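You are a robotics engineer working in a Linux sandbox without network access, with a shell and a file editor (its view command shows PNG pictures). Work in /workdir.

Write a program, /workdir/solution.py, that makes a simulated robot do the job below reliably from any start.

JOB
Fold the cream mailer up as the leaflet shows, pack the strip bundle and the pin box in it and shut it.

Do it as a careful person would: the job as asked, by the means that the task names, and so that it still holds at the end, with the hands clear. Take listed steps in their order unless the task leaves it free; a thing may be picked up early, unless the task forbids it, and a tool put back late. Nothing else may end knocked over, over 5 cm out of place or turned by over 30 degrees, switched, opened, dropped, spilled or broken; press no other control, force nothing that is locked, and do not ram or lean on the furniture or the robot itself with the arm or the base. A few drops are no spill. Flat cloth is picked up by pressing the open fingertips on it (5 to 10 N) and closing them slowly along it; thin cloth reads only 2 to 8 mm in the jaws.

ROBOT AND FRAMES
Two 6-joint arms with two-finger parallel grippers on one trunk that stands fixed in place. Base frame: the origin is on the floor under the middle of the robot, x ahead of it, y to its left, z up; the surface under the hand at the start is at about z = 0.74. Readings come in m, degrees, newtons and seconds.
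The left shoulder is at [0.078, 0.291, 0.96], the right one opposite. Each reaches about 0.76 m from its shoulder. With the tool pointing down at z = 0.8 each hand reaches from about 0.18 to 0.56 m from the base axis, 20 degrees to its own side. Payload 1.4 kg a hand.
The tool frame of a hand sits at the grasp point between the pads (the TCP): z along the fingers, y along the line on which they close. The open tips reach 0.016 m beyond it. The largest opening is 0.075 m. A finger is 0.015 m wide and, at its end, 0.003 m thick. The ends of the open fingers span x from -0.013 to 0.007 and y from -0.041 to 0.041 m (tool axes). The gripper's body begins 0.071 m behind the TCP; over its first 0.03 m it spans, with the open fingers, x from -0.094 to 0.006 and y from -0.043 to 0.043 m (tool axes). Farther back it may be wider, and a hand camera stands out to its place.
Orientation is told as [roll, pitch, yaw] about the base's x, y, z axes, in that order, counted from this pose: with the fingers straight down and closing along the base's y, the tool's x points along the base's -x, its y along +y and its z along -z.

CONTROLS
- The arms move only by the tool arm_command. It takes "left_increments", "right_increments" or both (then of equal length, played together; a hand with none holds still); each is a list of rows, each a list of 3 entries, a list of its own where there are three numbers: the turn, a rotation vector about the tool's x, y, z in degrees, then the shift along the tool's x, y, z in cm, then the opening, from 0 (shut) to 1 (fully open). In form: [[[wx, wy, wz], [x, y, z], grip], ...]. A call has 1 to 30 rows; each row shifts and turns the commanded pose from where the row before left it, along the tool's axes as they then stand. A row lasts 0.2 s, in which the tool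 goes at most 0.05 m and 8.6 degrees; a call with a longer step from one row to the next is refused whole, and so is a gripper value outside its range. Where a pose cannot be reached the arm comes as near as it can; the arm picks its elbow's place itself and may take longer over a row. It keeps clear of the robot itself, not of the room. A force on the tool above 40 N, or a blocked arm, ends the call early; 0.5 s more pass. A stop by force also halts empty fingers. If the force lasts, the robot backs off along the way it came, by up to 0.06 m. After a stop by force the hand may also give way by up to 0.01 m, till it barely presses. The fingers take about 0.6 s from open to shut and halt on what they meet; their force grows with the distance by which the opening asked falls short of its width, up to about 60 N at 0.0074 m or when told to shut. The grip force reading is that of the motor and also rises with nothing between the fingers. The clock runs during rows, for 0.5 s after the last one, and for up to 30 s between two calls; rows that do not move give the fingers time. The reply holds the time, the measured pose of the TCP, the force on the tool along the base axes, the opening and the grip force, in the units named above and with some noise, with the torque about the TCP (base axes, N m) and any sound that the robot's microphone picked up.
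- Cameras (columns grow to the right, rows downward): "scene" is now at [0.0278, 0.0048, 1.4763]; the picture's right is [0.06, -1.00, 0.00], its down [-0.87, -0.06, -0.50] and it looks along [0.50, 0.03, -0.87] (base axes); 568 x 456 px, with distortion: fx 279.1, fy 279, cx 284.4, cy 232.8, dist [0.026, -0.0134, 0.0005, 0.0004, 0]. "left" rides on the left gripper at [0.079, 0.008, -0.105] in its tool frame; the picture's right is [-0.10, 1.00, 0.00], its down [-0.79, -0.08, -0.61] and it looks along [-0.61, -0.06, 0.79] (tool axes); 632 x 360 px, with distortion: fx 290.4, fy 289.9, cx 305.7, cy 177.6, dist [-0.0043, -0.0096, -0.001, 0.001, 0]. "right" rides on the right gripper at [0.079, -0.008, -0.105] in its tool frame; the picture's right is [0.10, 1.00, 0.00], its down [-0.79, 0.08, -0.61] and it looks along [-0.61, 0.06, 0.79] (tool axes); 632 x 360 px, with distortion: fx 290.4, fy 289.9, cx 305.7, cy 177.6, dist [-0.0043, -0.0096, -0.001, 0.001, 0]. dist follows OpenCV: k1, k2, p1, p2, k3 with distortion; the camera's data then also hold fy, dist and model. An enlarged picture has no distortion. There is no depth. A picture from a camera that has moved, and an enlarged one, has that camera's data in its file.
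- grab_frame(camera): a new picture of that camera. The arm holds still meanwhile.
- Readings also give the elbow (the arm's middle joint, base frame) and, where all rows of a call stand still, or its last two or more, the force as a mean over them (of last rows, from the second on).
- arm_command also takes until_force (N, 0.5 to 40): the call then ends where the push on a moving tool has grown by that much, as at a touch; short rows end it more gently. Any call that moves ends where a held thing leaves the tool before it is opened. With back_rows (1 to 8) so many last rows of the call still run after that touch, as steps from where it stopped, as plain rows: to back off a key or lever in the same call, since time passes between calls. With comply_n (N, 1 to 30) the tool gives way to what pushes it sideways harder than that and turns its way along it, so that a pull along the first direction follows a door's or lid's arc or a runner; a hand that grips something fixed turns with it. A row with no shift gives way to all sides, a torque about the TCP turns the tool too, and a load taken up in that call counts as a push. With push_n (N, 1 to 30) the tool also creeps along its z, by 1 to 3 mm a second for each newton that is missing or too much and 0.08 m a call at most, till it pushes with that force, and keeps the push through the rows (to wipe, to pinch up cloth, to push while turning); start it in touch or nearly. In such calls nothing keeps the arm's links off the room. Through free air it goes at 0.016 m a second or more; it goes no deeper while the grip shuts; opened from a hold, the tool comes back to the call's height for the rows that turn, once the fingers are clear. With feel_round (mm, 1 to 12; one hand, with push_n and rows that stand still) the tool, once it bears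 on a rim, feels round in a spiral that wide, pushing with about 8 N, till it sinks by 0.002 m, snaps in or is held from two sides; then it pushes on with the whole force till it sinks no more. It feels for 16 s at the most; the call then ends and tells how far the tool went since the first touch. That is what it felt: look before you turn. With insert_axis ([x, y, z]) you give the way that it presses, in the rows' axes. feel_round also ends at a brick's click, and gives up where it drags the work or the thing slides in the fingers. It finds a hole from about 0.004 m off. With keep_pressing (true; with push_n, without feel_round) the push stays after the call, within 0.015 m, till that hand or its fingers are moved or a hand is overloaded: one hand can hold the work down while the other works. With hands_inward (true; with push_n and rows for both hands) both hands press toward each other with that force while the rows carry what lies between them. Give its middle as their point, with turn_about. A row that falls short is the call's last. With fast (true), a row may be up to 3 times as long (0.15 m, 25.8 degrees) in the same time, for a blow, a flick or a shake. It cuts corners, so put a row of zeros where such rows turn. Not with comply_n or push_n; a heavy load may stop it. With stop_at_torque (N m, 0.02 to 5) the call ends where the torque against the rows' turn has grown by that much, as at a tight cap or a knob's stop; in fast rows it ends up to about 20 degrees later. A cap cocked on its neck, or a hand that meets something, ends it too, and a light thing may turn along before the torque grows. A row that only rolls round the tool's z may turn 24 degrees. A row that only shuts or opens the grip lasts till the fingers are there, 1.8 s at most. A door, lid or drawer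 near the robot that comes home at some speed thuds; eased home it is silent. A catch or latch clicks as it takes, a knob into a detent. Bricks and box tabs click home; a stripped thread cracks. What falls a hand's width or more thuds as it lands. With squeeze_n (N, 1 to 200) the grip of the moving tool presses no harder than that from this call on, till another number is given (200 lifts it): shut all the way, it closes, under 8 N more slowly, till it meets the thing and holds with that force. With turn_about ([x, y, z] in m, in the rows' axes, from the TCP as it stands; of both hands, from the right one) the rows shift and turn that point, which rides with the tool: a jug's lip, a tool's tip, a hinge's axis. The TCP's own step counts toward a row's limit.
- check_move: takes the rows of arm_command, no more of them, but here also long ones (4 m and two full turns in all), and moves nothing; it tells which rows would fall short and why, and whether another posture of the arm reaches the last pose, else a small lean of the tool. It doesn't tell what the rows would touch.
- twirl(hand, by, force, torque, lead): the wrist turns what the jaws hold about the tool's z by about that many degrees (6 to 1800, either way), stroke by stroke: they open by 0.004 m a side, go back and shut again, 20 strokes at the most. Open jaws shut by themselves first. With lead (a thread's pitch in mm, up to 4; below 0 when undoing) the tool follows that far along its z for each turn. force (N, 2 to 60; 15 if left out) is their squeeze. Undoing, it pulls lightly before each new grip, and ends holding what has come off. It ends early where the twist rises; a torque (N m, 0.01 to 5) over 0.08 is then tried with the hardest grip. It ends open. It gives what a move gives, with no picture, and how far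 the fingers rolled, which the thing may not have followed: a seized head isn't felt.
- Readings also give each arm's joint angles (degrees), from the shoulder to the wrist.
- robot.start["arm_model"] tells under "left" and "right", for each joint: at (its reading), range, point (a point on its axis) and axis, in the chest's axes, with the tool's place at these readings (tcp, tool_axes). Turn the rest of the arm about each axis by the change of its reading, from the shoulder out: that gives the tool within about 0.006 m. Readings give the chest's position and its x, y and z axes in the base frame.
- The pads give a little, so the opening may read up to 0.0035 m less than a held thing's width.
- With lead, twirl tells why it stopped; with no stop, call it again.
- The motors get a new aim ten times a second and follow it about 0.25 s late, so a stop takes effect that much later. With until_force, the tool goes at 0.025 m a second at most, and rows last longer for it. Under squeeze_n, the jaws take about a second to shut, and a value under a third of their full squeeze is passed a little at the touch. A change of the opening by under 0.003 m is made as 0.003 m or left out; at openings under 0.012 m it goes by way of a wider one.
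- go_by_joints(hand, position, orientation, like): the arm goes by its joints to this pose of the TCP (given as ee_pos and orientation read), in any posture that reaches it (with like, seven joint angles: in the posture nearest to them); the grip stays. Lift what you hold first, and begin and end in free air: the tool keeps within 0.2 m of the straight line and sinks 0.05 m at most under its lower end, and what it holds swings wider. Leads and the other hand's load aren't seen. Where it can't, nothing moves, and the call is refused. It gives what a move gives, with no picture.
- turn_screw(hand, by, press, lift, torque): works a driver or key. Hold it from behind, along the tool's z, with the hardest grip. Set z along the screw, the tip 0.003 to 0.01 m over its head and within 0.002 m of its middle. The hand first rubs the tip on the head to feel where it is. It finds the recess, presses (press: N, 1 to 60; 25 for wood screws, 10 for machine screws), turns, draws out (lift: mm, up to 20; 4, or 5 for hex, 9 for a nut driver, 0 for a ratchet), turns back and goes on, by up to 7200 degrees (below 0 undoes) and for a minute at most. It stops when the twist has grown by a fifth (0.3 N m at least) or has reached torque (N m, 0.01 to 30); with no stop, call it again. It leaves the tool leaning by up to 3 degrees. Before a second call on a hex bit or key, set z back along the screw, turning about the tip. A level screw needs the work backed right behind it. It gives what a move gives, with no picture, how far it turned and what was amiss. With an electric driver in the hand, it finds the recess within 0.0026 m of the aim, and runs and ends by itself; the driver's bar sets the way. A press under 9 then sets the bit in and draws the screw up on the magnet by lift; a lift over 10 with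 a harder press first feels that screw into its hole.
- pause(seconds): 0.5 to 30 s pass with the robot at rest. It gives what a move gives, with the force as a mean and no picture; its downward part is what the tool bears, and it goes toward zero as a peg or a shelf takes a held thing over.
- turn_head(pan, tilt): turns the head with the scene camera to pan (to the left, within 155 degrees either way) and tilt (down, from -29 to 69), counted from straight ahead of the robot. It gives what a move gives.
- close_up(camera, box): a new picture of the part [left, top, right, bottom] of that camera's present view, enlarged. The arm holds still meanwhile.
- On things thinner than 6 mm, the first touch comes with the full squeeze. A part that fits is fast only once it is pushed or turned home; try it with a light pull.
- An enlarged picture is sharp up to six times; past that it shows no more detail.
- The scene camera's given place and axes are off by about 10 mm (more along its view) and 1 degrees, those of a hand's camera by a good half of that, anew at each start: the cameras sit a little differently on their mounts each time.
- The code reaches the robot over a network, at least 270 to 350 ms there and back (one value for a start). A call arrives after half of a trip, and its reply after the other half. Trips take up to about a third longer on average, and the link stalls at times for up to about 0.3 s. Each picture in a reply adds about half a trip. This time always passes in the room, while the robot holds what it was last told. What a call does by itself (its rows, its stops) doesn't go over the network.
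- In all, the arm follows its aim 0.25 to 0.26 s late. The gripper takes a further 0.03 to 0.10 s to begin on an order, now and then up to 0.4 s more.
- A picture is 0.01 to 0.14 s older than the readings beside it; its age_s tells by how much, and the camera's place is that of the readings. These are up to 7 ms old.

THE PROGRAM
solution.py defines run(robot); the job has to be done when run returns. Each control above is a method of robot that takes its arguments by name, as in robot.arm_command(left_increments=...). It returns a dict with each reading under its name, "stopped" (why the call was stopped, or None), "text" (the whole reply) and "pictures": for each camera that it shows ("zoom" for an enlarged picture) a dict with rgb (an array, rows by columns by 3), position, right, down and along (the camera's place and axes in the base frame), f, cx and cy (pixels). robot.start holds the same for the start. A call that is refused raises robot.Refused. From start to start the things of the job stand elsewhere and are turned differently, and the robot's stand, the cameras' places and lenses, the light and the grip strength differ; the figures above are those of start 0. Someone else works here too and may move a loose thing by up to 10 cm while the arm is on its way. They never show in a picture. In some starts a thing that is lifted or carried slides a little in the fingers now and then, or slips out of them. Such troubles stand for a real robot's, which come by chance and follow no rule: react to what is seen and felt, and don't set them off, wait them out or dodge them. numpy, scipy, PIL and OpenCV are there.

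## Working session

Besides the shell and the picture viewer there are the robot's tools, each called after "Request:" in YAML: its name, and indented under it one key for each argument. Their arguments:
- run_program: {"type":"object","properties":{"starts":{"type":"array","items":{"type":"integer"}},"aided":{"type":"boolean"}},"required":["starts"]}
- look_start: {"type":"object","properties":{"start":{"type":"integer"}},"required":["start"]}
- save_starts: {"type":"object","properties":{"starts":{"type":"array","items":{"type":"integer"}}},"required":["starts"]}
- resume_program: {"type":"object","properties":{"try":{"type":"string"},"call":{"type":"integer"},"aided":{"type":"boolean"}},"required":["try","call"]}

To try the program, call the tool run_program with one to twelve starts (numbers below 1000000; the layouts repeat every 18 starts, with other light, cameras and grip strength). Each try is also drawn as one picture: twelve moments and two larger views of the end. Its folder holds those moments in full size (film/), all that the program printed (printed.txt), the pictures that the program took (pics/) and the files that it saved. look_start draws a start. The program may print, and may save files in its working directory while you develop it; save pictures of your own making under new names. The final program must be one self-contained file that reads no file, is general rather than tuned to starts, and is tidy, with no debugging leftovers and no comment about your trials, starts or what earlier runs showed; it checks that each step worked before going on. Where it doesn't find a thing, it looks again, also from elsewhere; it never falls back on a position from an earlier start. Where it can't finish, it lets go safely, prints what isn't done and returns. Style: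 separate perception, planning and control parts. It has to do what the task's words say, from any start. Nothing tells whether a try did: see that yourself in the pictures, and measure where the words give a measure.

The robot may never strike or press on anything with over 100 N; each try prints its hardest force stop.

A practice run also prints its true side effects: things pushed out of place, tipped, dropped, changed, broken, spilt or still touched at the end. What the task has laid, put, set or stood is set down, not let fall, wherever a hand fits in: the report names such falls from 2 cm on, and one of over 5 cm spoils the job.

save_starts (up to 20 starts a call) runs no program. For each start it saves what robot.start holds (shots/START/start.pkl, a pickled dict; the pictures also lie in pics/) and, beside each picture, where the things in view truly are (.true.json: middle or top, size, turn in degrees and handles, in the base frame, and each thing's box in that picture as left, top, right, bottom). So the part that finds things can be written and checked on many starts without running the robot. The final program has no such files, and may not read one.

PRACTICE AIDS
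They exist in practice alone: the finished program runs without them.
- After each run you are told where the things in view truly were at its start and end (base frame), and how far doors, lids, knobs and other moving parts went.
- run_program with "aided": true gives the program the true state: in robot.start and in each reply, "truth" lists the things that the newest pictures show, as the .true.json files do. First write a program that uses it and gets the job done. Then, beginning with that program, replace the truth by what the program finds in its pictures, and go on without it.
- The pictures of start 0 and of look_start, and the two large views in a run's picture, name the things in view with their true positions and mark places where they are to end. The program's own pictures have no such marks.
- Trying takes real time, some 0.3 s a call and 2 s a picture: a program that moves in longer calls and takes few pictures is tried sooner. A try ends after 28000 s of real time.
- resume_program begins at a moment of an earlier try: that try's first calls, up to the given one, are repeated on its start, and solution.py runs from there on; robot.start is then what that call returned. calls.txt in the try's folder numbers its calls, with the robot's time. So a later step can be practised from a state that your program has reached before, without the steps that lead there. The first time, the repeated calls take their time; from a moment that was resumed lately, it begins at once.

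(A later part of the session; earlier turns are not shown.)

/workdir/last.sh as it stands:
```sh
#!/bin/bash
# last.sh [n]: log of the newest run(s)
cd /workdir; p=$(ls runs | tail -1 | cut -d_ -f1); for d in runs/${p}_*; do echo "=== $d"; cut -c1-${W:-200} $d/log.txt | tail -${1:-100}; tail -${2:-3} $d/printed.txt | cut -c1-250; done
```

Request:
resume_program:
  try: "025_start12"
  call: 14
  aided: true

```text
start 12: the program ran to its end; ended at 248 s after 81 calls; force stops 0; side effects: kit box front is still touched; picture: runs/036_start12/film.png
truly, at the start (base frame, m): cream mailer middle [0.396, 0.21, 0.741], turned 9.0 degrees; strip bundle middle [0.318, -0.092, 0.756], turned 101.0 degrees; cream mailer inside top [0.396, 0.214, 0.743], turned 9.0 degrees; pin box middle [0.406, -0.074, 0.756], turned 94.0 degrees; cream mailer left back ear middle [0.27, 0.276, 0.741], turned to 0.0 degrees (shut 90.0, open 0.0); cream mailer left outer wall middle [0.275, 0.191, 0.741], turned to -0.0 degrees (shut 90.0, open 0.0); cream mailer back wall middle [0.383, 0.295, 0.741], turned to -0.0 degrees (shut 90.0, open 0.0); cream mailer left wall top middle [0.242, 0.186, 0.741], turned to 0.0 degrees (shut 90.0, open 0.0); cream mailer left lid wing middle [0.267, 0.363, 0.741], turned to 0.0 degrees (shut 90.0, open 0.0); cream mailer left inner wall middle [0.21, 0.181, 0.741], turned to 0.0 degrees (shut 90.0, open 0.0); cream mailer lid middle [0.37, 0.378, 0.741], turned to -0.0 degrees (shut 90.0, open 0.0); cream mailer left front ear middle [0.296, 0.108, 0.741], turned to -0.0 degrees (shut 90.0, open 0.0); cream mailer front wall middle [0.41, 0.125, 0.741], turned to 0.0 degrees (shut 90.0, open 0.0); cream mailer right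 back ear middle [0.496, 0.311, 0.741], turned to 0.0 degrees (shut 90.0, open 0.0); cream mailer tuck flap middle [0.357, 0.458, 0.741], turned to -0.0 degrees (shut 90.0, open 0.0); cream mailer right lid wing middle [0.472, 0.395, 0.741], turned to 0.0 degrees (shut 90.0, open 0.0)
truly, at the end (base frame, m): cream mailer middle [0.367, 0.249, 0.741], turned -76.0 degrees; strip bundle middle [0.318, -0.092, 0.756], turned 101.0 degrees; cream mailer inside top [0.371, 0.25, 0.743], turned -76.0 degrees; pin box middle [0.406, -0.074, 0.756], turned 94.0 degrees; cream mailer front wall middle [0.312, 0.235, 0.771], turned to 90.3 degrees (shut 90.0, open 0.0); cream mailer left front ear middle [0.284, 0.347, 0.77], turned to 0.0 degrees (shut 90.0, open 0.0); cream mailer left outer wall middle [0.336, 0.369, 0.742], turned to 0.5 degrees (shut 90.0, open 0.0); cream mailer right front ear middle [0.341, 0.124, 0.77], turned to -0.0 degrees (shut 90.0, open 0.0); cream mailer left wall top middle [0.328, 0.4, 0.742], turned to 1.0 degrees (shut 90.0, open 0.0); cream mailer right inner wall middle [0.414, 0.067, 0.742], turned to 0.0 degrees (shut 90.0, open 0.0); cream mailer left back ear middle [0.399, 0.376, 0.769], turned to 2.6 degrees (shut 90.0, open 0.0); cream mailer right wall top middle [0.406, 0.098, 0.742], turned to 0.0 degrees (shut 90.0, open 0.0); cream mailer back wall middle [0.429, 0.265, 0.77], turned to 74.7 degrees (shut 90.0, open 0.0); black order tray middle [0.362, -0.085, 0.745], turned 98.0 degrees; cream mailer left inner wall middle [0.32, 0.432, 0.743], turned to -0.0 degrees (shut 90.0, open 0.0); cream mailer right outer wall middle [0.398, 0.13, 0.742], turned to 0.5 degrees (shut 90.0, open 0.0)
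truly, parts that move: cream mailer left back ear turns from 90 (shut) to 0 (open) degrees: 0 at the start, -1.8 to 18.2 on the way, 2.6 at the end; cream mailer left outer wall turns from 90 (shut) to 0 (open) degrees: -0 at the start, -0 to 1.2 on the way, 0.5 at the end; cream mailer back wall turns from 90 (shut) to 0 (open) degrees: -0 at the start, -0 to 136.1 on the way, 74.7 at the end; cream mailer left wall top turns from 90 (shut) to 0 (open) degrees: 0 at the start, 0 to 1.2 on the way, 1 at the end; cream mailer left lid wing turns from 90 (shut) to 0 (open) degrees: 0 at the start, -0.3 to 0 on the way, -0.3 at the end; cream mailer left inner wall turns from 90 (shut) to 0 (open) degrees: 0 at the start, 0 to 0 on the way, -0 at the end; cream mailer lid turns from 90 (shut) to 0 (open) degrees: -0 at the start, -0.9 to 7.7 on the way, 0.6 at the end; cream mailer left front ear turns from 90 (shut) to 0 (open) degrees: -0 at the start, -0 to -0 on the way, 0 at the end
```

```bash
cd /workdir && W=170 ./last.sh 70 | sed 's/miss \(\[[^]]*\]\) \[[^]]*\] F \[[^]]*\]/\1/'; grep -n pause runs/036_start12/calls.txt | cut -c1-80 | tail -2
```

```text
=== runs/036_start12
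resumed from /workdir/states/31.0_0.3196_0.2355_0.8297_0.2927_-0.4097_0.9530.pkl 0.0001
    look l [(93, 93)] [ 0.15 -1.47 -1.59 -0.75] front=-0(0)
  3 l1006      [-0.7  1.3 -1.1] w 0.0707 g 0.0  | [0.396, 0.21, 0.741] 9.0 t0
  4 l1007      [-0.1 -2.5 -0.6] w 0.0612 g 12.4  | [0.397, 0.208, 0.741] 9.0 t0
  5 l1008      [-0.1  2.1 -8.7] w 0.0522 g 0.1 front=7 | [0.396, 0.211, 0.742] 9.0 t0
  7 l1013      [-0.6 -1.2  0. ] w 0.0707 g 0.0 front=7 | [0.396, 0.212, 0.742] 9.0 t0
    look l [(87, 89)] [-0.13  1.32  1.87  1.37] front=7(7)
 10 l1006      [ 0.1  0.9 -2.8] w 0.0703 g 0.0 front=7 | [0.396, 0.212, 0.742] 9.0 t0
 11 l1007      [ 0.6 -1.9 -2.2] w 0.0619 g 13.8 front=7 | [0.397, 0.209, 0.742] 9.0 t0
 12 l1008      [ 1.4  4.3 -8. ] w 0.0542 g 10.0 front=65 outer-=1 | [0.397, 0.216, 0.741] 9.0 t0
 14 l1013      [-0.  -0.8 -0.4] w 0.0714 g 0.1 front=33 outer-=1 | [0.397, 0.216, 0.742] 9.0 t0
    look l [(74, 75)] [-0.28 -0.43  3.19  0.97] front=35(33)
 17 l1006      [-1.4  1.2 -3.8] w 0.0714 g 0.0 front=33 outer-=1 | [0.397, 0.216, 0.742] 9.0 t0
 18 l1007      [ 0.2 -0.2 -3.3] w 0.049 g 0.5 front=37 | [0.397, 0.214, 0.741] 9.0 t0
 19 l1008      [ -1.1   6.6 -10.8] w 0.0367 g 0.0 front=100 | [0.397, 0.214, 0.741] 9.0 t0
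 21 l1013      [ 0.6 -0.7  0.4] w 0.0717 g 0.2 front=56 | [0.397, 0.214, 0.742] 9.0 t0
    look l [(65, 74)] [ 0.1   0.41 -1.   -0.35] front=57(56)
    look l [(131, 149)] [-0.05  0.58  0.67 -0.49] front=53(56)
 26 l1037      [-1.3  2.3 -2.3] w 0.0021 g 51.2 front=53 | [0.397, 0.214, 0.742] 9.0 t0
 27 l1038      [-1.8  2.7 -3.7] w 0.0021 g 50.9 front=88 | [0.395, 0.218, 0.742] 8.0 t0
 29 l1049      [ 1.6 -1.8  1. ] w 0.0301 g 0.0 front=56 | [0.42, 0.201, 0.742] -12.0 t0
    look l [(151, 159)] [ 0.29 -0.8   1.33 -0.64] back=0(-0)
 32 l1006      [-0.5 -0.8 -1.4] w 0.0658 g 0.1 front=56 | [0.42, 0.201, 0.741] -12.0 t0
 33 l1007      [ 0.1  1.2 -1.4] w 0.0595 g 12.9 front=56 | [0.42, 0.202, 0.742] -12.0 t0
 34 l1008      [-0.3 -5.6 -7.2] w 0.0476 g 0.0 front=55 lid=-1 | [0.42, 0.201, 0.742] -12.0 t0
 36 l1013      [ 0.6 -1.   0.8] w 0.0675 g 0.1 front=55 lid=-1 | [0.42, 0.201, 0.741] -12.0 t0
    look l [(129, 135)] [-0.09 -0.07  1.43  0.05] back=0(1)
 39 l1006      [-1.5 -0.6 -2. ] w 0.0675 g 0.2 front=55 lid=-1 | [0.42, 0.201, 0.742] -12.0 t0
 40 l1007      [-0.9  0.6 -2. ] w 0.0595 g 12.9 front=55 | [0.421, 0.203, 0.742] -12.0 t0
 41 l1008      [ 0.7 -0.2 -5.9] w 0.0514 g 12.4 front=55 back=53 ear_b-=18 | [0.421, 0.201, 0.742] -12.0 t0
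 43 l1013      [1.2 1.5 1.9] w 0.0675 g 0.0 front=55 back=20 ear_b-=6 | [0.421, 0.199, 0.742] -12.0 t0
    look l [(96, 127)] [ 0.22  0.64 -1.51 -0.46] back=20(20)
 46 l1006      [-1.5 -3.6 -2.4] w 0.0668 g 0.1 front=55 back=19 ear_b-=6 | [0.421, 0.199, 0.742] -12.0 t0
 47 l1007      [-1.8 -3.3 -2.8] w 0.0592 g 10.1 front=55 back=20 ear_b-=7 outer-=1 | [0.421, 0.199, 0.743] -12.0 t1
 48 l1008      [ 0.2 -2.  -5.3] w 0.0514 g 11.2 front=55 back=67 ear_b-=5 | [0.421, 0.198, 0.742] -12.0 t0
 50 l1013      [ 1.3 -0.6  1. ] w 0.0658 g 0.1 front=55 back=27 ear_b-=6 | [0.421, 0.197, 0.742] -12.0 t0
    look l [(47, 123)] [ 1.22  0.18 -0.32  1.06] back=32(27)
    look l [(186, 207)] [-1.33 -0.86 -2.62 -1.41] back=27(27)
 55 l1024      [-2.2 -1.7 -1.3] w 0.0549 g 0.1 front=55 back=27 ear_b-=6 | [0.421, 0.197, 0.742] -12.0 t0
 56 l1025      [-2.6 -3.5 -0.6] w 0.0021 g 51.4 front=55 back=41 lid=4 tuck=1 ear_b-=6 | [0.42, 0.194, 0.744] -12.0 t3
 57 l1026      [-0.7 -2.5  1.5] w 0.0021 g 51.1 front=55 back=136 lid=8 tuck=1 top-=1 | [0.42, 0.187, 0.742] -13.0 t0
 59 l1028      [-1.8 -1.9 -2. ] w 0.0546 g 0.1 front=55 back=78 lid=1 tuck=1 ear_b+=-1 ear_b-=2 top-=1 | [0.416, 0.195, 0.741] -1
 60 l1029      [-0.5 -0.9  0.8] w 0.0546 g 0.0 front=55 back=78 lid=1 tuck=1 ear_b+=-1 ear_b-=2 top-=1 | [0.416, 0.195, 0.741] -12.0
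    look l [(48, 128)] [-0.94 -2.19 -2.92 -0.11] front=60(55)
 63 l1037      [-1.5  1.4 -2.3] w 0.0021 g 50.9 front=59 back=76 lid=1 ear_b+=-1 ear_b-=2 top-=1 | [0.417, 0.196, 0.742] -13.0 t0
 64 l1038      [-2.5  0.5 -2.5] w 0.0021 g 51.2 front=89 back=75 ear_b+=-1 ear_b-=2 top-=1 | [0.416, 0.197, 0.741] -13.0 t0
== checkpoint anchored: call 67
[-0.06 -0.17  0.54  1.5  -4.55  2.06] [ -0.78  -0.26  -0.    22.43 -25.32  -1.11]
== checkpoint right: call 81
81:81 219.6 s pause
95:95 248.1 s pause
```

```bash
cd /workdir && ls && wc -l src/*.py dev/*.py && cat mk.sh last.sh && cat src/a_geo.py src/b_model.py
```

```text
__pycache__
dev
last.sh
lib.py
mk.sh
pics
runs
shots
solution.py
src
start0
states
states_old
tmp
tools.py
  120 src/a_geo.py
  115 src/b_model.py
  224 src/c_vision.py
  108 src/d_plan.py
   93 src/d_steps.py
  228 src/e_arm.py
  210 src/f_job.py
   89 dev/base.py
   23 dev/cal0.py
   88 dev/dev.py
   21 dev/e1.py
   17 dev/e10.py
   28 dev/e11.py
   14 dev/e12.py
   16 dev/e13.py
   10 dev/e14.py
   29 dev/e2.py
    8 dev/e3.py
   23 dev/e4.py
   30 dev/e5.py
   17 dev/e6.py
   28 dev/e7.py
   22 dev/e8.py
   24 dev/e9.py
  104 dev/model.py
  176 dev/vision.py
 1865 total
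#!/bin/bash
# mk.sh [experiment]: build solution.py (with dev helpers if an experiment is named)
cd /workdir
if [ -n "$1" ]; then cat src/*.py dev/dev.py dev/$1.py > solution.py; else cat src/*.py > solution.py; fi
python3 -m py_compile solution.py && echo built
#!/bin/bash
# last.sh [n]: log of the newest run(s)
cd /workdir; p=$(ls runs | tail -1 | cut -d_ -f1); for d in runs/${p}_*; do echo "=== $d"; cut -c1-${W:-200} $d/log.txt | tail -${1:-100}; tail -${2:-3} $d/printed.txt | cut -c1-250; done
import math
import re
from collections import namedtuple

import cv2
import numpy as np
from scipy.ndimage import map_coordinates
from scipy.optimize import least_squares
from scipy.sparse.csgraph import shortest_path
from scipy.spatial import cKDTree
from scipy.spatial.distance import cdist
from scipy.spatial.transform import Rotation

MM = 0.001
X, Y, Z = np.eye(3)


class Trouble(Exception):
    """A step cannot be carried on as planned."""


# ================================================================ geometry

def mm(x, y, z=0.0):
    return np.array([x, y, z]) * MM


def unit(v):
    v = np.asarray(v, float)
    return v / np.linalg.norm(v)


def turn(axis, degrees):
    x, y, z = unit(axis)
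    K = np.array([[0, -z, y], [z, 0, -x], [-y, x, 0]])
    a = np.radians(degrees)[..., None, None]
    return np.eye(3) + np.sin(a) * K + (1 - np.cos(a)) * (K @ K)


def turn_vector(R):
    return Rotation.from_matrix(R).as_rotvec()


def angle_between(A, B):
    return math.degrees(np.linalg.norm(turn_vector(A[:3, :3].T @ B[:3, :3])))


def wrapped(degrees):
    return (degrees + 180) % 360 - 180


def pose(R, p):
    T = np.zeros(np.shape(R)[:-2] + (4, 4))
    T[..., :3, :3], T[..., :3, 3], T[..., 3, 3] = R, p, 1
    return T


def inverse(T):
    return pose(T[:3, :3].T, -T[:3, :3].T @ T[:3, 3])


def carried(T, points):
    return np.asarray(points, float) @ T[:3, :3].T + T[:3, 3]


def shifted(T, by):
    return pose(T[:3, :3], T[:3, 3] + by)


def swung(axis, degrees, about):
    R = turn(axis, degrees)
    return pose(R, about - R @ about)


def between(A, B, share):
    R = A[:3, :3] @ Rotation.from_rotvec(share * turn_vector(A[:3, :3].T @ B[:3, :3])).as_matrix()
    return pose(R, A[:3, 3] + share * (B[:3, 3] - A[:3, 3]))


def twist(d, about):
    """The motion made of a small turn d[:3] about a point and a shift d[3:]."""
    R = Rotation.from_rotvec(d[:3]).as_matrix()
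    return pose(R, about - R @ about + d[3:])


def untwist(A, B, about):
    """The turn about a point and the shift that take pose B to pose A."""
    D = A @ inverse(B)
    return np.r_[turn_vector(D[:3, :3]), carried(D, about) - about]


def spread(degrees, millimetres):
    """Standard deviations of a pose: three turns, three shifts."""
    return np.r_[np.radians(np.broadcast_to(degrees, 3)), MM * np.broadcast_to(millimetres, 3)]


def heading(v):
    return math.degrees(math.atan2(v[1], v[0]))


def level(degrees):
    return turn(Z, degrees)[:, 0]


def in_polygon(xy, loop):
    a, b = loop[None], np.roll(loop, -1, 0)[None]
    x, y = xy[:, :1], xy[:, 1:2]
    spans = (a[..., 1] > y) != (b[..., 1] > y)
    cross = a[..., 0] + (y - a[..., 1]) * (b[..., 0] - a[..., 0]) / (b[..., 1] - a[..., 1] + 1e-12)
    return np.sum(spans & (x < cross), 1) % 2 == 1


def fill(loop, step):
    """Points all over a polygon and along its sides."""
    low, high = loop.min(0), loop.max(0)
    grid = np.stack(np.meshgrid(*[np.arange(a + step / 2, b, step) for a, b in zip(low, high)]), -1).reshape(-1, 2)
    sides = [np.linspace(a, b, math.ceil(np.linalg.norm(b - a) / step), endpoint=False) for a, b in zip(loop, np.roll(loop, -1, 0))]
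    return np.vstack([grid[in_polygon(grid, loop)]] + sides)


# ================================================================ the mailer
HALF = 0.0015   # half the board's thickness


def _arc(cx, cy, rx, ry, a0, a1, n):
    return [(cx + rx * math.cos(a), cy + ry * math.sin(a)) for a in np.radians(np.linspace(a0, a1, n))]


def _mirror(pts):
    return [(-x, y) for x, y in pts]


def _panels():
    """name -> (parent, hinge point, hinge axis, outline in mm, indices of outline edges that are creases)."""
    notch = _arc(0, -115, 11, 11, 180, 0, 7)
    tuck = [(77.4, 225.3)] + _arc(53.4, 253.9, 24, 24, 0, 90, 5)
    out = {
        'floor': (None, (0, 0), (1, 0), [(-93.3, -56.5), (93.3, -56.5), (93.3, 56.5), (-93.3, 56.5)], (0, 1, 2, 3)),
        'front': ('floor', (0, -56.5), (-1, 0), [(-90, -56.5), (-90, -115)] + notch + [(90, -115), (90, -56.5)], (-1,)),
        'back': ('floor', (0, 56.5), (1, 0), [(90, 56.5), (90, 115.6), (-90, 115.6), (-90, 56.5)], (1, -1)),
        'lid': ('back', (0, 115.6), (1, 0), [(82, 115.6), (82, 225.3), (-82, 225.3), (-82, 115.6)], (0, 1, 2, 3)),
        'tuck': ('lid', (0, 225.3), (1, 0), tuck + _mirror(tuck)[::-1], (-1,)),
    }
    ear = [(89.8, 59.6), (138.2, 59.6), (142, 63.2), (142, 97.6), (117, 111.4), (89.8, 113.4)]
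    side = {
        'ear_f': ('front', 89.8, [(x, -y) for x, y in ear], (-1,)),
        'ear_b': ('back', 89.8, ear, (-1,)),
        'outer': ('floor', 93.3, [(93.3, -58), (152.2, -58), (152.2, 58), (93.3, 58)], (1, 3)),
        'top': ('outer', 152.2, [(152.2, -53.8), (158.8, -53.5), (158.8, 53.5), (152.2, 53.8)], (1, 3)),
        'inner': ('top', 158.8, [(158.8, -53.5), (215.7, -50.8), (215.7, 50.8), (158.8, 53.5)], (-1,)),
        'wing': ('lid', 82, [(82, 117.6), (90, 119.4), (99.5, 123.8), (109.5, 132.4), (120, 144.7), (131.8, 165),
                             (131.8, 201), (82, 218.7)], (-1,)),
    }
    for s, tag in ((1, '+'), (-1, '-')):
        for name, (parent, x, pts, creases) in side.items():
            parent += tag if parent in side else ''
            out[name + tag] = (parent, (s * x, 0), (0, -s), pts if s > 0 else _mirror(pts), creases)
    return out


PANELS = _panels()
NAMES = list(PANELS)
FOLDS = NAMES[1:]
SLOTS = [[(sx * 84.6, sy * 18.0), (sx * 89.2, sy * 18.0), (sx * 89.2, sy * 41.4), (sx * 84.6, sy * 41.4)]
         for sx in (1, -1) for sy in (1, -1)]


class Shape:
    """Outlines of the panels in metres, with the points along their cut edges that the pictures are matched to."""

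    def __init__(self):
        self.outline, self.hinge, self.below = {}, {}, {}
        points, normals, owners = [], [], []
        for k, (name, (parent, at, axis, outline, creases)) in enumerate(PANELS.items()):
            self.outline[name] = np.array(outline, float) / 1000
            self.hinge[name] = (np.r_[np.array(at) / 1000, 0], np.r_[np.array(axis, float), 0])
            self.below[name] = self.below[parent] + [name] if parent else []
            loops = [(self.outline[name], [c % len(outline) for c in creases], 1)]
            if name == 'floor':
                loops += [(np.array(slot) / 1000, [0, 2], -1) for slot in SLOTS]
            if name in ('front', 'back'):
                loops[0][1].extend([0, len(outline) - 2])
            for loop, skip, side in loops:
                nxt = np.roll(loop, -1, 0)
                side *= np.sign(np.sum(loop[:, 0] * nxt[:, 1] - loop[:, 1] * nxt[:, 0]))
                for i, (a, b) in enumerate(zip(loop, nxt)):
                    if i in skip:
                        continue
                    length = np.linalg.norm(b - a)
                    count = max(1, round(length / 0.006))
                    for s in (np.arange(count) + 0.5) / count:
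                        points.append(np.r_[a + s * (b - a), 0])
                        normals.append(side * np.array([b[1] - a[1], a[0] - b[0], 0]) / length)
                        owners.append(k)
        self.points, self.normals, self.owners = np.array(points), np.array(normals), np.array(owners)
        self.sheet = {name: fill(loop, 0.008) @ np.eye(3)[:2] for name, loop in self.outline.items()}
        self.moved_by = np.array([[fold in self.below[name] for fold in FOLDS] for name in NAMES])


SHAPE = Shape()


class Mailer:
    """Where the mailer's floor lies (T) and how far each crease is folded (degrees)."""

    def __init__(self, T, angles=None):
        self.T = T.copy()
        self.angles = {name: 0.0 for name in FOLDS}
        self.angles.update(angles or {})

    def with_angles(self, changes):
        return Mailer(self.T, {**self.angles, **changes})

    def frames(self):
        out = {'floor': self.T}
        for name in FOLDS:
            at, axis = SHAPE.hinge[name]
            R = turn(axis, self.angles[name])
            out[name] = out[PANELS[name][0]] @ pose(R, at - R @ at)
        return out

    def at(self, x, y, z=0.0, panel='floor'):
        """The place of a point given in mm on the flat blank, carried along by a panel."""
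        T = self.T if panel == 'floor' else self.frames()[panel]
        return carried(T, mm(x, y, z))

    def cloud(self):
        return np.vstack([carried(T, SHAPE.sheet[name]) for name, T in self.frames().items()])


def springs_back_to(degrees):
    """The angle at which a crease comes to rest after it was held folded so far for a few seconds."""
    return max(0.0, 0.62 * degrees - 8)
```

```bash
cd /workdir && cat src/c_vision.py src/d_plan.py
```

```text
# ================================================================ perception

class View:
    """A picture, with its camera's lens and pose (x right, y down, z along)."""

    def __init__(self, picture):
        self.rgb = np.asarray(picture['rgb'])
        U, _, V = np.linalg.svd(np.c_[picture['right'], picture['down'], picture['along']])
        self.told = pose(U @ V, picture['position'])
        self.T = self.told.copy()
        self.f = np.array([picture['f'], picture.get('fy', picture['f'])], float)
        self.c = np.array([picture['cx'], picture['cy']], float)
        self.dist = np.array(picture.get('dist', np.zeros(5)), float)
        self.size = np.array(self.rgb.shape[1::-1])
        self.smooth = cv2.GaussianBlur(self.rgb.astype(np.float32), (0, 0), 0.7)
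        self.light = np.log(self.smooth[..., 0] + 25)
        self.hidden = np.zeros(self.rgb.shape[:2], bool)
        self.spread = spread(1e-4, 1e-3)

    def local(self, points):
        return (points - self.T[:3, 3]) @ self.T[:3, :3]

    def pixel(self, C):
        z = np.maximum(C[..., 2], 1e-3)
        x, y = np.clip(C[..., 0] / z, -1.6, 1.6), np.clip(C[..., 1] / z, -1.6, 1.6)
        k1, k2, p1, p2, k3 = self.dist
        r2 = x * x + y * y
        k = 1 + r2 * (k1 + r2 * (k2 + r2 * k3))
        xy = np.stack([x * k + 2 * p1 * x * y + p2 * (r2 + 2 * x * x),
                       y * k + p1 * (r2 + 2 * y * y) + 2 * p2 * x * y], -1)
        return xy * self.f + self.c

    def project(self, points):
        return self.pixel(self.local(points))

    def rays(self, uv):
        uv = np.asarray(uv, float)
        C = np.concatenate([(uv - self.c) / self.f, np.ones(uv.shape[:-1] + (1,))], -1)
        for _ in range(5):
            C[..., :2] += (uv - self.pixel(C)) / self.f
        return C @ self.T[:3, :3].T

    def on_plane(self, uv, z):
        d = self.rays(uv)
        return self.T[:3, 3] + d * ((z - self.T[2, 3]) / d[..., 2:])

    def sample(self, image, uv):
        return map_coordinates(image, [uv[..., 1], uv[..., 0]], order=1, mode='nearest')

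    def open_at(self, uv, margin=3):
        inside = np.all((uv > margin) & (uv < self.size - 1 - margin), -1)
        ij = np.clip(np.rint(uv).astype(int), 0, self.size - 1)
        return inside & ~self.hidden[ij[..., 1], ij[..., 0]]

    def slope(self, points, normals):
        """How far each point moves along its image normal (pixels) for a shift of the point (m)."""
        C, n = self.local(points), normals * self.f
        return (np.c_[n, -np.sum(n * C[:, :2], 1) / C[:, 2]] / C[:, 2:]) @ self.T[:3, :3].T

    def hide(self, points, margin=3):
        """Marks the hull of some points as hidden."""
        points = points[self.local(points)[:, 2] > 0.004]
        if len(points) > 2:
            mask = np.zeros(self.hidden.shape, np.uint8)
            hull = cv2.convexHull(np.rint(self.project(points)).astype(np.int32))
            cv2.fillConvexPoly(mask, hull, 1)
            cv2.polylines(mask, [hull], True, 1, 2 * margin + 1)
            self.hidden |= mask > 0

    def hide_balls(self, balls):
        mask, C = np.zeros(self.hidden.shape, np.uint8), self.local(balls[:, :3])
        for (u, v), centre, radius in zip(self.pixel(C), C, balls[:, 3]):
            if centre[2] > 0.4 * np.linalg.norm(centre):
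                cv2.circle(mask, (round(u), round(v)), round(self.f[0] * (radius + 0.003) / centre[2]), 1, -1)
        self.hidden |= mask > 0


def find_edges(view, image, uv, normals, reach):
    """Along each normal, the offset in pixels of the best high-to-low step, and whether there is one."""
    s = np.arange(-reach - 1, reach + 1.01, 0.5)
    line = uv[:, None] + normals[:, None] * s[None, :, None]
    across = normals[:, None, ::-1] * [1, -1]
    value = sum(view.sample(image, line + k * across) for k in (-1.5, 0, 1.5)) / 3
    drop = value[:, :-4] - value[:, 4:]
    s = s[2:-2]
    peak = (drop[:, 1:-1] >= drop[:, :-2]) & (drop[:, 1:-1] >= drop[:, 2:]) & view.open_at(line[:, 3:-3])
    score = np.where(peak, np.minimum(drop[:, 1:-1], 0.2) * np.exp(-0.5 * (s[1:-1] / reach) ** 2), 0)
    k = score.argmax(1) + 1
    i = np.arange(len(k))
    a, b, c = drop[i, k - 1], drop[i, k], drop[i, k + 1]
    fine = np.clip(0.5 * (a - c) / np.minimum(a - 2 * b + c, -1e-9), -0.5, 0.5)
    return s[k] + 0.5 * fine, score.max(1) > 0.03


def robust_step(J, errors, H0, pull, reach):
    """One step of a fit that discounts stray edges; gives the step and its information matrix."""
    step = np.zeros(len(H0))
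    for scale in (reach, 0.5 * reach, 0.3 * reach, 0.3 * reach):
        w = 1 / (1 + ((errors - J @ step) / max(scale, 0.7)) ** 2) ** 2 / max(1.0, 0.4 * reach) ** 2
        H = H0 + J.T @ (J * w[:, None])
        step = np.linalg.solve(H, J.T @ (w * errors) - H0 @ pull)
    return step, H


# The outline of one finger as the hand's camera sees it: tool x, distance from the pad, tool z (mm).
FINGER_OUTLINE = np.array([(-45, 1.7, -29), (-7.2, 0, 16), (6, 0, 16), (6, 2.6, 16), (6.1, 7.3, -10.6), (6.6, 24.5, -52.9)])
TIP = np.array([0, 0, 0.016])


def fit_mount(view, mount, width):
    """The camera's pose in the tool frame, from where the open fingers show. None if they do not."""
    cuts = [(i, (k + 0.5) / count) for i, count in enumerate((14, 4, 1, 10, 14)) for k in range(count)]
    along = np.array([FINGER_OUTLINE[i + 1] - FINGER_OUTLINE[i] for i, _ in cuts]) * MM
    points = np.array([FINGER_OUTLINE[i] * MM + s * d for (i, s), d in zip(cuts, along)]) + Y * width / 2
    points, along = np.r_[points, points * [1, -1, 1]], np.r_[along, along * [-1, 1, -1]]
    dark = -np.log(view.smooth.mean(2) + 60)
    H0 = np.diag(spread(0.5, 6) ** -2)
    view.T = mount.copy()
    for reach in (30, 25, 20, 14, 10, 6, 4, 3, 2, 2):
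        uv = view.project(points)
        t = view.project(points + 0.01 * along) - uv
        normals = t[:, ::-1] * [1, -1] / np.linalg.norm(t, axis=1, keepdims=True)
        normals *= np.sign(normals[25, 0])
        offset, ok = find_edges(view, dark, uv, normals, reach)
        g = view.slope(points, normals)
        step, _ = robust_step(-np.c_[np.cross(points - TIP, g), g][ok], offset[ok], H0, untwist(view.T, mount, TIP), reach)
        view.T = twist(step, TIP) @ view.T
    return view.T.copy() if np.mean(ok & (np.abs(offset) < 1.2)) > 0.8 else None


def block(x, y, z):
    return np.array([(a, b, c) for a in x for b in y for c in z], float) * MM


def hand_parts(width):
    """The gripper as convex parts (corner points in the tool frame)."""
    sections = [(16, -7.2, 0, 2.6), (-10.6, -29.5, 1, 7.3), (-38, -53, 2, 18.5), (-56, -94, 2.5, 25), (-64, -94, 2.5, 25)]
    rings = [block((back, 6.3), (inner, outer), (z,)) + Y * width / 2 for z, back, inner, outer in sections]
    finger = [np.r_[a, b] for a, b in zip(rings, rings[1:])]
    rack = max(48, width / 2 / MM + 25)
    return finger + [part * [1, -1, 1] for part in finger] + [
        block((-96, 8), (-rack, rack), (-62, -92)), block((-74, -14), (-30, 30), (-92, -190)),
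        block((72, 98), (-14, 14), (-100, -130)), block((-14, 72), (-8, 8), (-116, -130))]


def edge_points(mailer, view):
    """The cut edges as a view should show them: places, pixels, outward image normals, owners."""
    frames = mailer.frames()
    F = np.array([frames[name] for name in NAMES])[SHAPE.owners]
    eye = view.T[:3, 3]
    P = np.einsum('nij,nj->ni', F[:, :3, :3], SHAPE.points) + F[:, :3, 3]
    ray = P - eye
    facing = -np.sum(ray * F[:, :3, 2], 1) / np.linalg.norm(ray, axis=1)
    P = P + F[:, :3, 2] * (HALF * np.sign(facing))[:, None]
    out = np.einsum('nij,nj->ni', F[:, :3, :3], SHAPE.normals)
    uv = view.project(P)
    ok = view.open_at(uv) & (view.local(P)[:, 2] > 0.03) & (np.abs(facing) > 0.08)
    for k, name in enumerate(NAMES):
        W = inverse(frames[name])
        e, q = carried(W, eye), carried(W, P)
        near = np.flatnonzero(ok & (SHAPE.owners != k) & (q[:, 2] * np.sign(e[2]) < 0.5 * HALF))
        s = (e[2] - HALF * np.sign(e[2])) / (e[2] - q[near, 2])
        ok[near[in_polygon(e[:2] + s[:, None] * (q[near, :2] - e[:2]), SHAPE.outline[name])]] = False
    along = view.project(P + 0.001 * np.cross(F[:, :3, 2], out)) - uv
    n = along[:, ::-1] * [1, -1] / (np.linalg.norm(along, axis=1, keepdims=True) + 1e-9)
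    n *= np.sign(np.sum(n * (view.project(P + 0.001 * out) - uv), 1))[:, None]
    return P[ok], uv[ok], n[ok], SHAPE.owners[ok]


def fit_mailer(start, views, box_spread, angle_spread, reaches=(10, 6, 4, 3, 2, 2)):
    """Moves the mailer, its creases and the cameras till the cut edges lie on those in the pictures."""
    m = Mailer(start.T, start.angles)
    nf = len(FOLDS)
    size = 6 + nf + 6 * len(views)
    sd = np.concatenate([box_spread, np.radians([angle_spread.get(name, 0.01) for name in FOLDS])] + [v.spread for v in views])
    first = [v.T.copy() for v in views]
    for reach in reaches:
        frames = m.frames()
        pull = np.concatenate([untwist(m.T, start.T, m.T[:3, 3]), np.radians([m.angles[k] - start.angles[k] for k in FOLDS])]
                              + [untwist(v.T, T, v.T[:3, 3]) for v, T in zip(views, first)])
        rows, errors, m.support = [], [], []
        for i, v in enumerate(views):
            P, uv, n, owner = edge_points(m, v)
            offset, ok = find_edges(v, v.light, uv, n, reach) if len(P) else (np.zeros(0), np.zeros(0, bool))
            m.support.append((int(np.sum(ok & (np.abs(offset) < 1.2))), len(ok)))
            P, n, owner = P[ok], n[ok], owner[ok]
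            g = v.slope(P, n)
            J = np.zeros((len(P), size))
            J[:, :6] = np.c_[np.cross(P - m.T[:3, 3], g), g]
            for j, name in enumerate(FOLDS):
                T, (at, axis) = frames[name], SHAPE.hinge[name]
                J[:, 6 + j] = SHAPE.moved_by[owner, j] * (np.cross(P - carried(T, at), g) @ (T[:3, :3] @ axis))
            J[:, 6 + nf + 6 * i:12 + nf + 6 * i] = -np.c_[np.cross(P - v.T[:3, 3], g), g]
            rows.append(J)
            errors.append(offset[ok])
        step, H = robust_step(np.vstack(rows), np.concatenate(errors), np.diag(sd ** -2), pull, reach)
        m.T = twist(step[:6], m.T[:3, 3]) @ m.T
        for j, name in enumerate(FOLDS):
            m.angles[name] += math.degrees(step[6 + j])
        for i, v in enumerate(views):
            v.T = twist(step[6 + nf + 6 * i:12 + nf + 6 * i], v.T[:3, 3]) @ v.T
    m.cov = np.linalg.inv(H)
    return m


def agreement(mailer, views):
    """How many more of the expected edge points are found in the pictures than are missed."""
    total = 0
    for view in views:
        _, uv, normals, _ = edge_points(mailer, view)
        if len(uv):
            offset, ok = find_edges(view, view.light, uv, normals, 2.5)
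            total += np.sum(2 * ok * np.exp(-0.5 * (offset / 1.5) ** 2) - 0.8)
    return total


def search_folds(mailer, views, ranges):
    """Tries each doubtful crease over its range of angles, and keeps those that suit the pictures best."""
    for name, (low, high) in ranges.items():
        trials = [mailer.with_angles({name: angle}) for angle in np.arange(low, high + 1, 2.5)]
        mailer = max(trials, key=lambda trial: agreement(trial, views))
    return mailer


# ================================================================ planning: stops and free ways
OPEN = 0.075
TABLE = 0.74
PLATFORM = (0.17, 0.86)     # the robot's own platform reaches so far ahead and so high

# One stop on a hand's way: tool pose, opening, and the force it is to exert at a point of the tool.
Stop = namedtuple('Stop', 'T width push at', defaults=(np.zeros(3), TIP))


def line(a, b, step=0.02, degrees=6.0, least=1):
    """The stops from one stop (left out) to another."""
    count = math.ceil(max(least, np.linalg.norm(b.T[:3, 3] - a.T[:3, 3]) / step, angle_between(a.T, b.T) / degrees))
    shares = np.arange(1, count + 1) / count
    return [Stop(between(a.T, b.T, s), a.width + s * (b.width - a.width), a.push + s * (b.push - a.push), b.at) for s in shares]


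def through(stops, step=0.02, degrees=6.0):
    """The stops along straight lines through some stops, the first left out."""
    return [stop for a, b in zip(stops, stops[1:]) for stop in line(a, b, step, degrees)]


def moved(stop, by):
    return stop._replace(T=shifted(stop.T, by), push=np.zeros(3))


def backed(stop, distance):
    """The stop drawn back along the fingers."""
    return moved(stop, -stop.T[:3, 2] * distance)


def placed(T, stops):
    """Stops given in a frame, in the base frame."""
    return [Stop(T @ stop.T, stop.width, T[:3, :3] @ stop.push, stop.at) for stop in stops]


def tool_axes(along, camera):
    """The tool's turn with the fingers along one direction and the camera's side toward another."""
    z = unit(along)
    x = unit(camera - z * (camera @ z))
    return np.c_[x, np.cross(z, x), z]


def tool_at(R, place, point=TIP):
    """The tool pose that puts a point of the tool at a place."""
    return pose(R, place - R @ point)


def hand_balls(width):
    """The gripper as balls (x, y, z, radius) in the tool frame."""
    half = width / 2 / MM
    rings = [(13, (-6, 3), 1.5, 4), (3, (-14, -6, 2), 2.5, 5), (-10, (-24, -12, 0), 4, 7), (-27, (-36, -19, -2), 8, 10),
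             (-48, (-68, -47, -26, -6), 12, 14)]
    balls = [(x, side * (half + y), z, r) for z, xs, y, r in rings for x in xs for side in (1, -1)]
    balls += [(x, y * max(33, half + 10), -77, 19) for x in (-81, -56, -32, -7) for y in (-1, -0.33, 0.33, 1)]
    balls += [(-44, 0, z, 38) for z in (-115, -145, -175)] + [(85, 0, -115, 23), (52, 0, -123, 14), (22, 0, -123, 14)]
    return np.array(balls) * MM


class Room:
    """What an arm has to keep clear of: points on things, the other arm's balls, the table and the platform."""

    def __init__(self, points, other):
        self.tree, self.other = cKDTree(points), other

    def gaps(self, arm, postures, width):
        balls = arm.balls(postures, width)
        centres, radii = balls[..., :3], balls[..., 3]
        free = np.minimum(self.tree.query(centres, distance_upper_bound=0.12)[0] - HALF, centres[..., 2] - TABLE)
        apart = (cdist(centres.reshape(-1, 3), self.other[:, :3]) - self.other[:, 3]).min(1).reshape(radii.shape)
        above = np.maximum(centres[..., 0] - PLATFORM[0], centres[..., 2] - PLATFORM[1])
        above[:, -4:] = 1
        return (np.minimum(np.minimum(free, apart - 0.005), above) - radii).min(1)

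    def route(self, arm, goal, width):
        """Postures that lead to a goal posture with nothing touched on the way."""
        rng = np.random.default_rng(0)
        ends = [arm.wanted, goal]
        need = min(0.015, self.gaps(arm, np.array(ends), width).min() - 0.003)
        poses = []
        for T in arm.pose_at(np.array(ends)):
            upright = tool_axes(-Z, (arm.base - T[:3, 3]) * [1, 1, 0])
            poses += [shifted(T, Z * h - T[:3, 2] * back) for h, back in ((0.04, 0), (0.1, 0), (0.18, 0), (0, 0.05), (0.06, 0.08))]
            poses += [pose(R, np.r_[T[:2, 3], z]) for R in (upright, between(T, pose(upright, Z), 0.5)[:3, :3]) for z in (0.93, 1.03)]
            poses += [twist(rng.normal(size=6) * spread(20, 60), T[:3, 3]) @ shifted(T, 0.1 * Z) for _ in range(15)]
        postures, spare = arm.solve(np.array(poses))
        postures = postures[spare > 3]
        nodes = np.vstack([ends, postures[self.gaps(arm, postures, width) > 0.015]]) if len(postures) else np.array(ends)
        tips = arm.pose_at(nodes)[:, :3, 3]
        steps = np.maximum(cdist(tips, tips) / 0.012, cdist(nodes, nodes, 'chebyshev') / 2.5)
        cost, clear = steps + 6, set()
        while True:
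            lengths, before = shortest_path(cost, indices=0, return_predecessors=True)
            if np.isinf(lengths[1]):
                raise Trouble(f'no free way for the {arm.side} arm')
            way = [1]
            while way[0]:
                way.insert(0, before[way[0]])
            for a, b in set(zip(way, way[1:])) - clear:
                shares = np.linspace(0, 1, int(steps[a, b]) + 3)[:, None]
                near_end = np.minimum(np.where(a == 0, shares, 9), np.where(b == 1, 1 - shares, 9))[:, 0] * steps[a, b]
                if np.all(self.gaps(arm, nodes[a] + shares * (nodes[b] - nodes[a]), width) > np.minimum(0.015, need + 0.002 * near_end)):
                    clear.add((a, b))
                else:
                    cost[a, b] = np.inf
            if set(zip(way, way[1:])) <= clear:
                return nodes[way[1:]]
```

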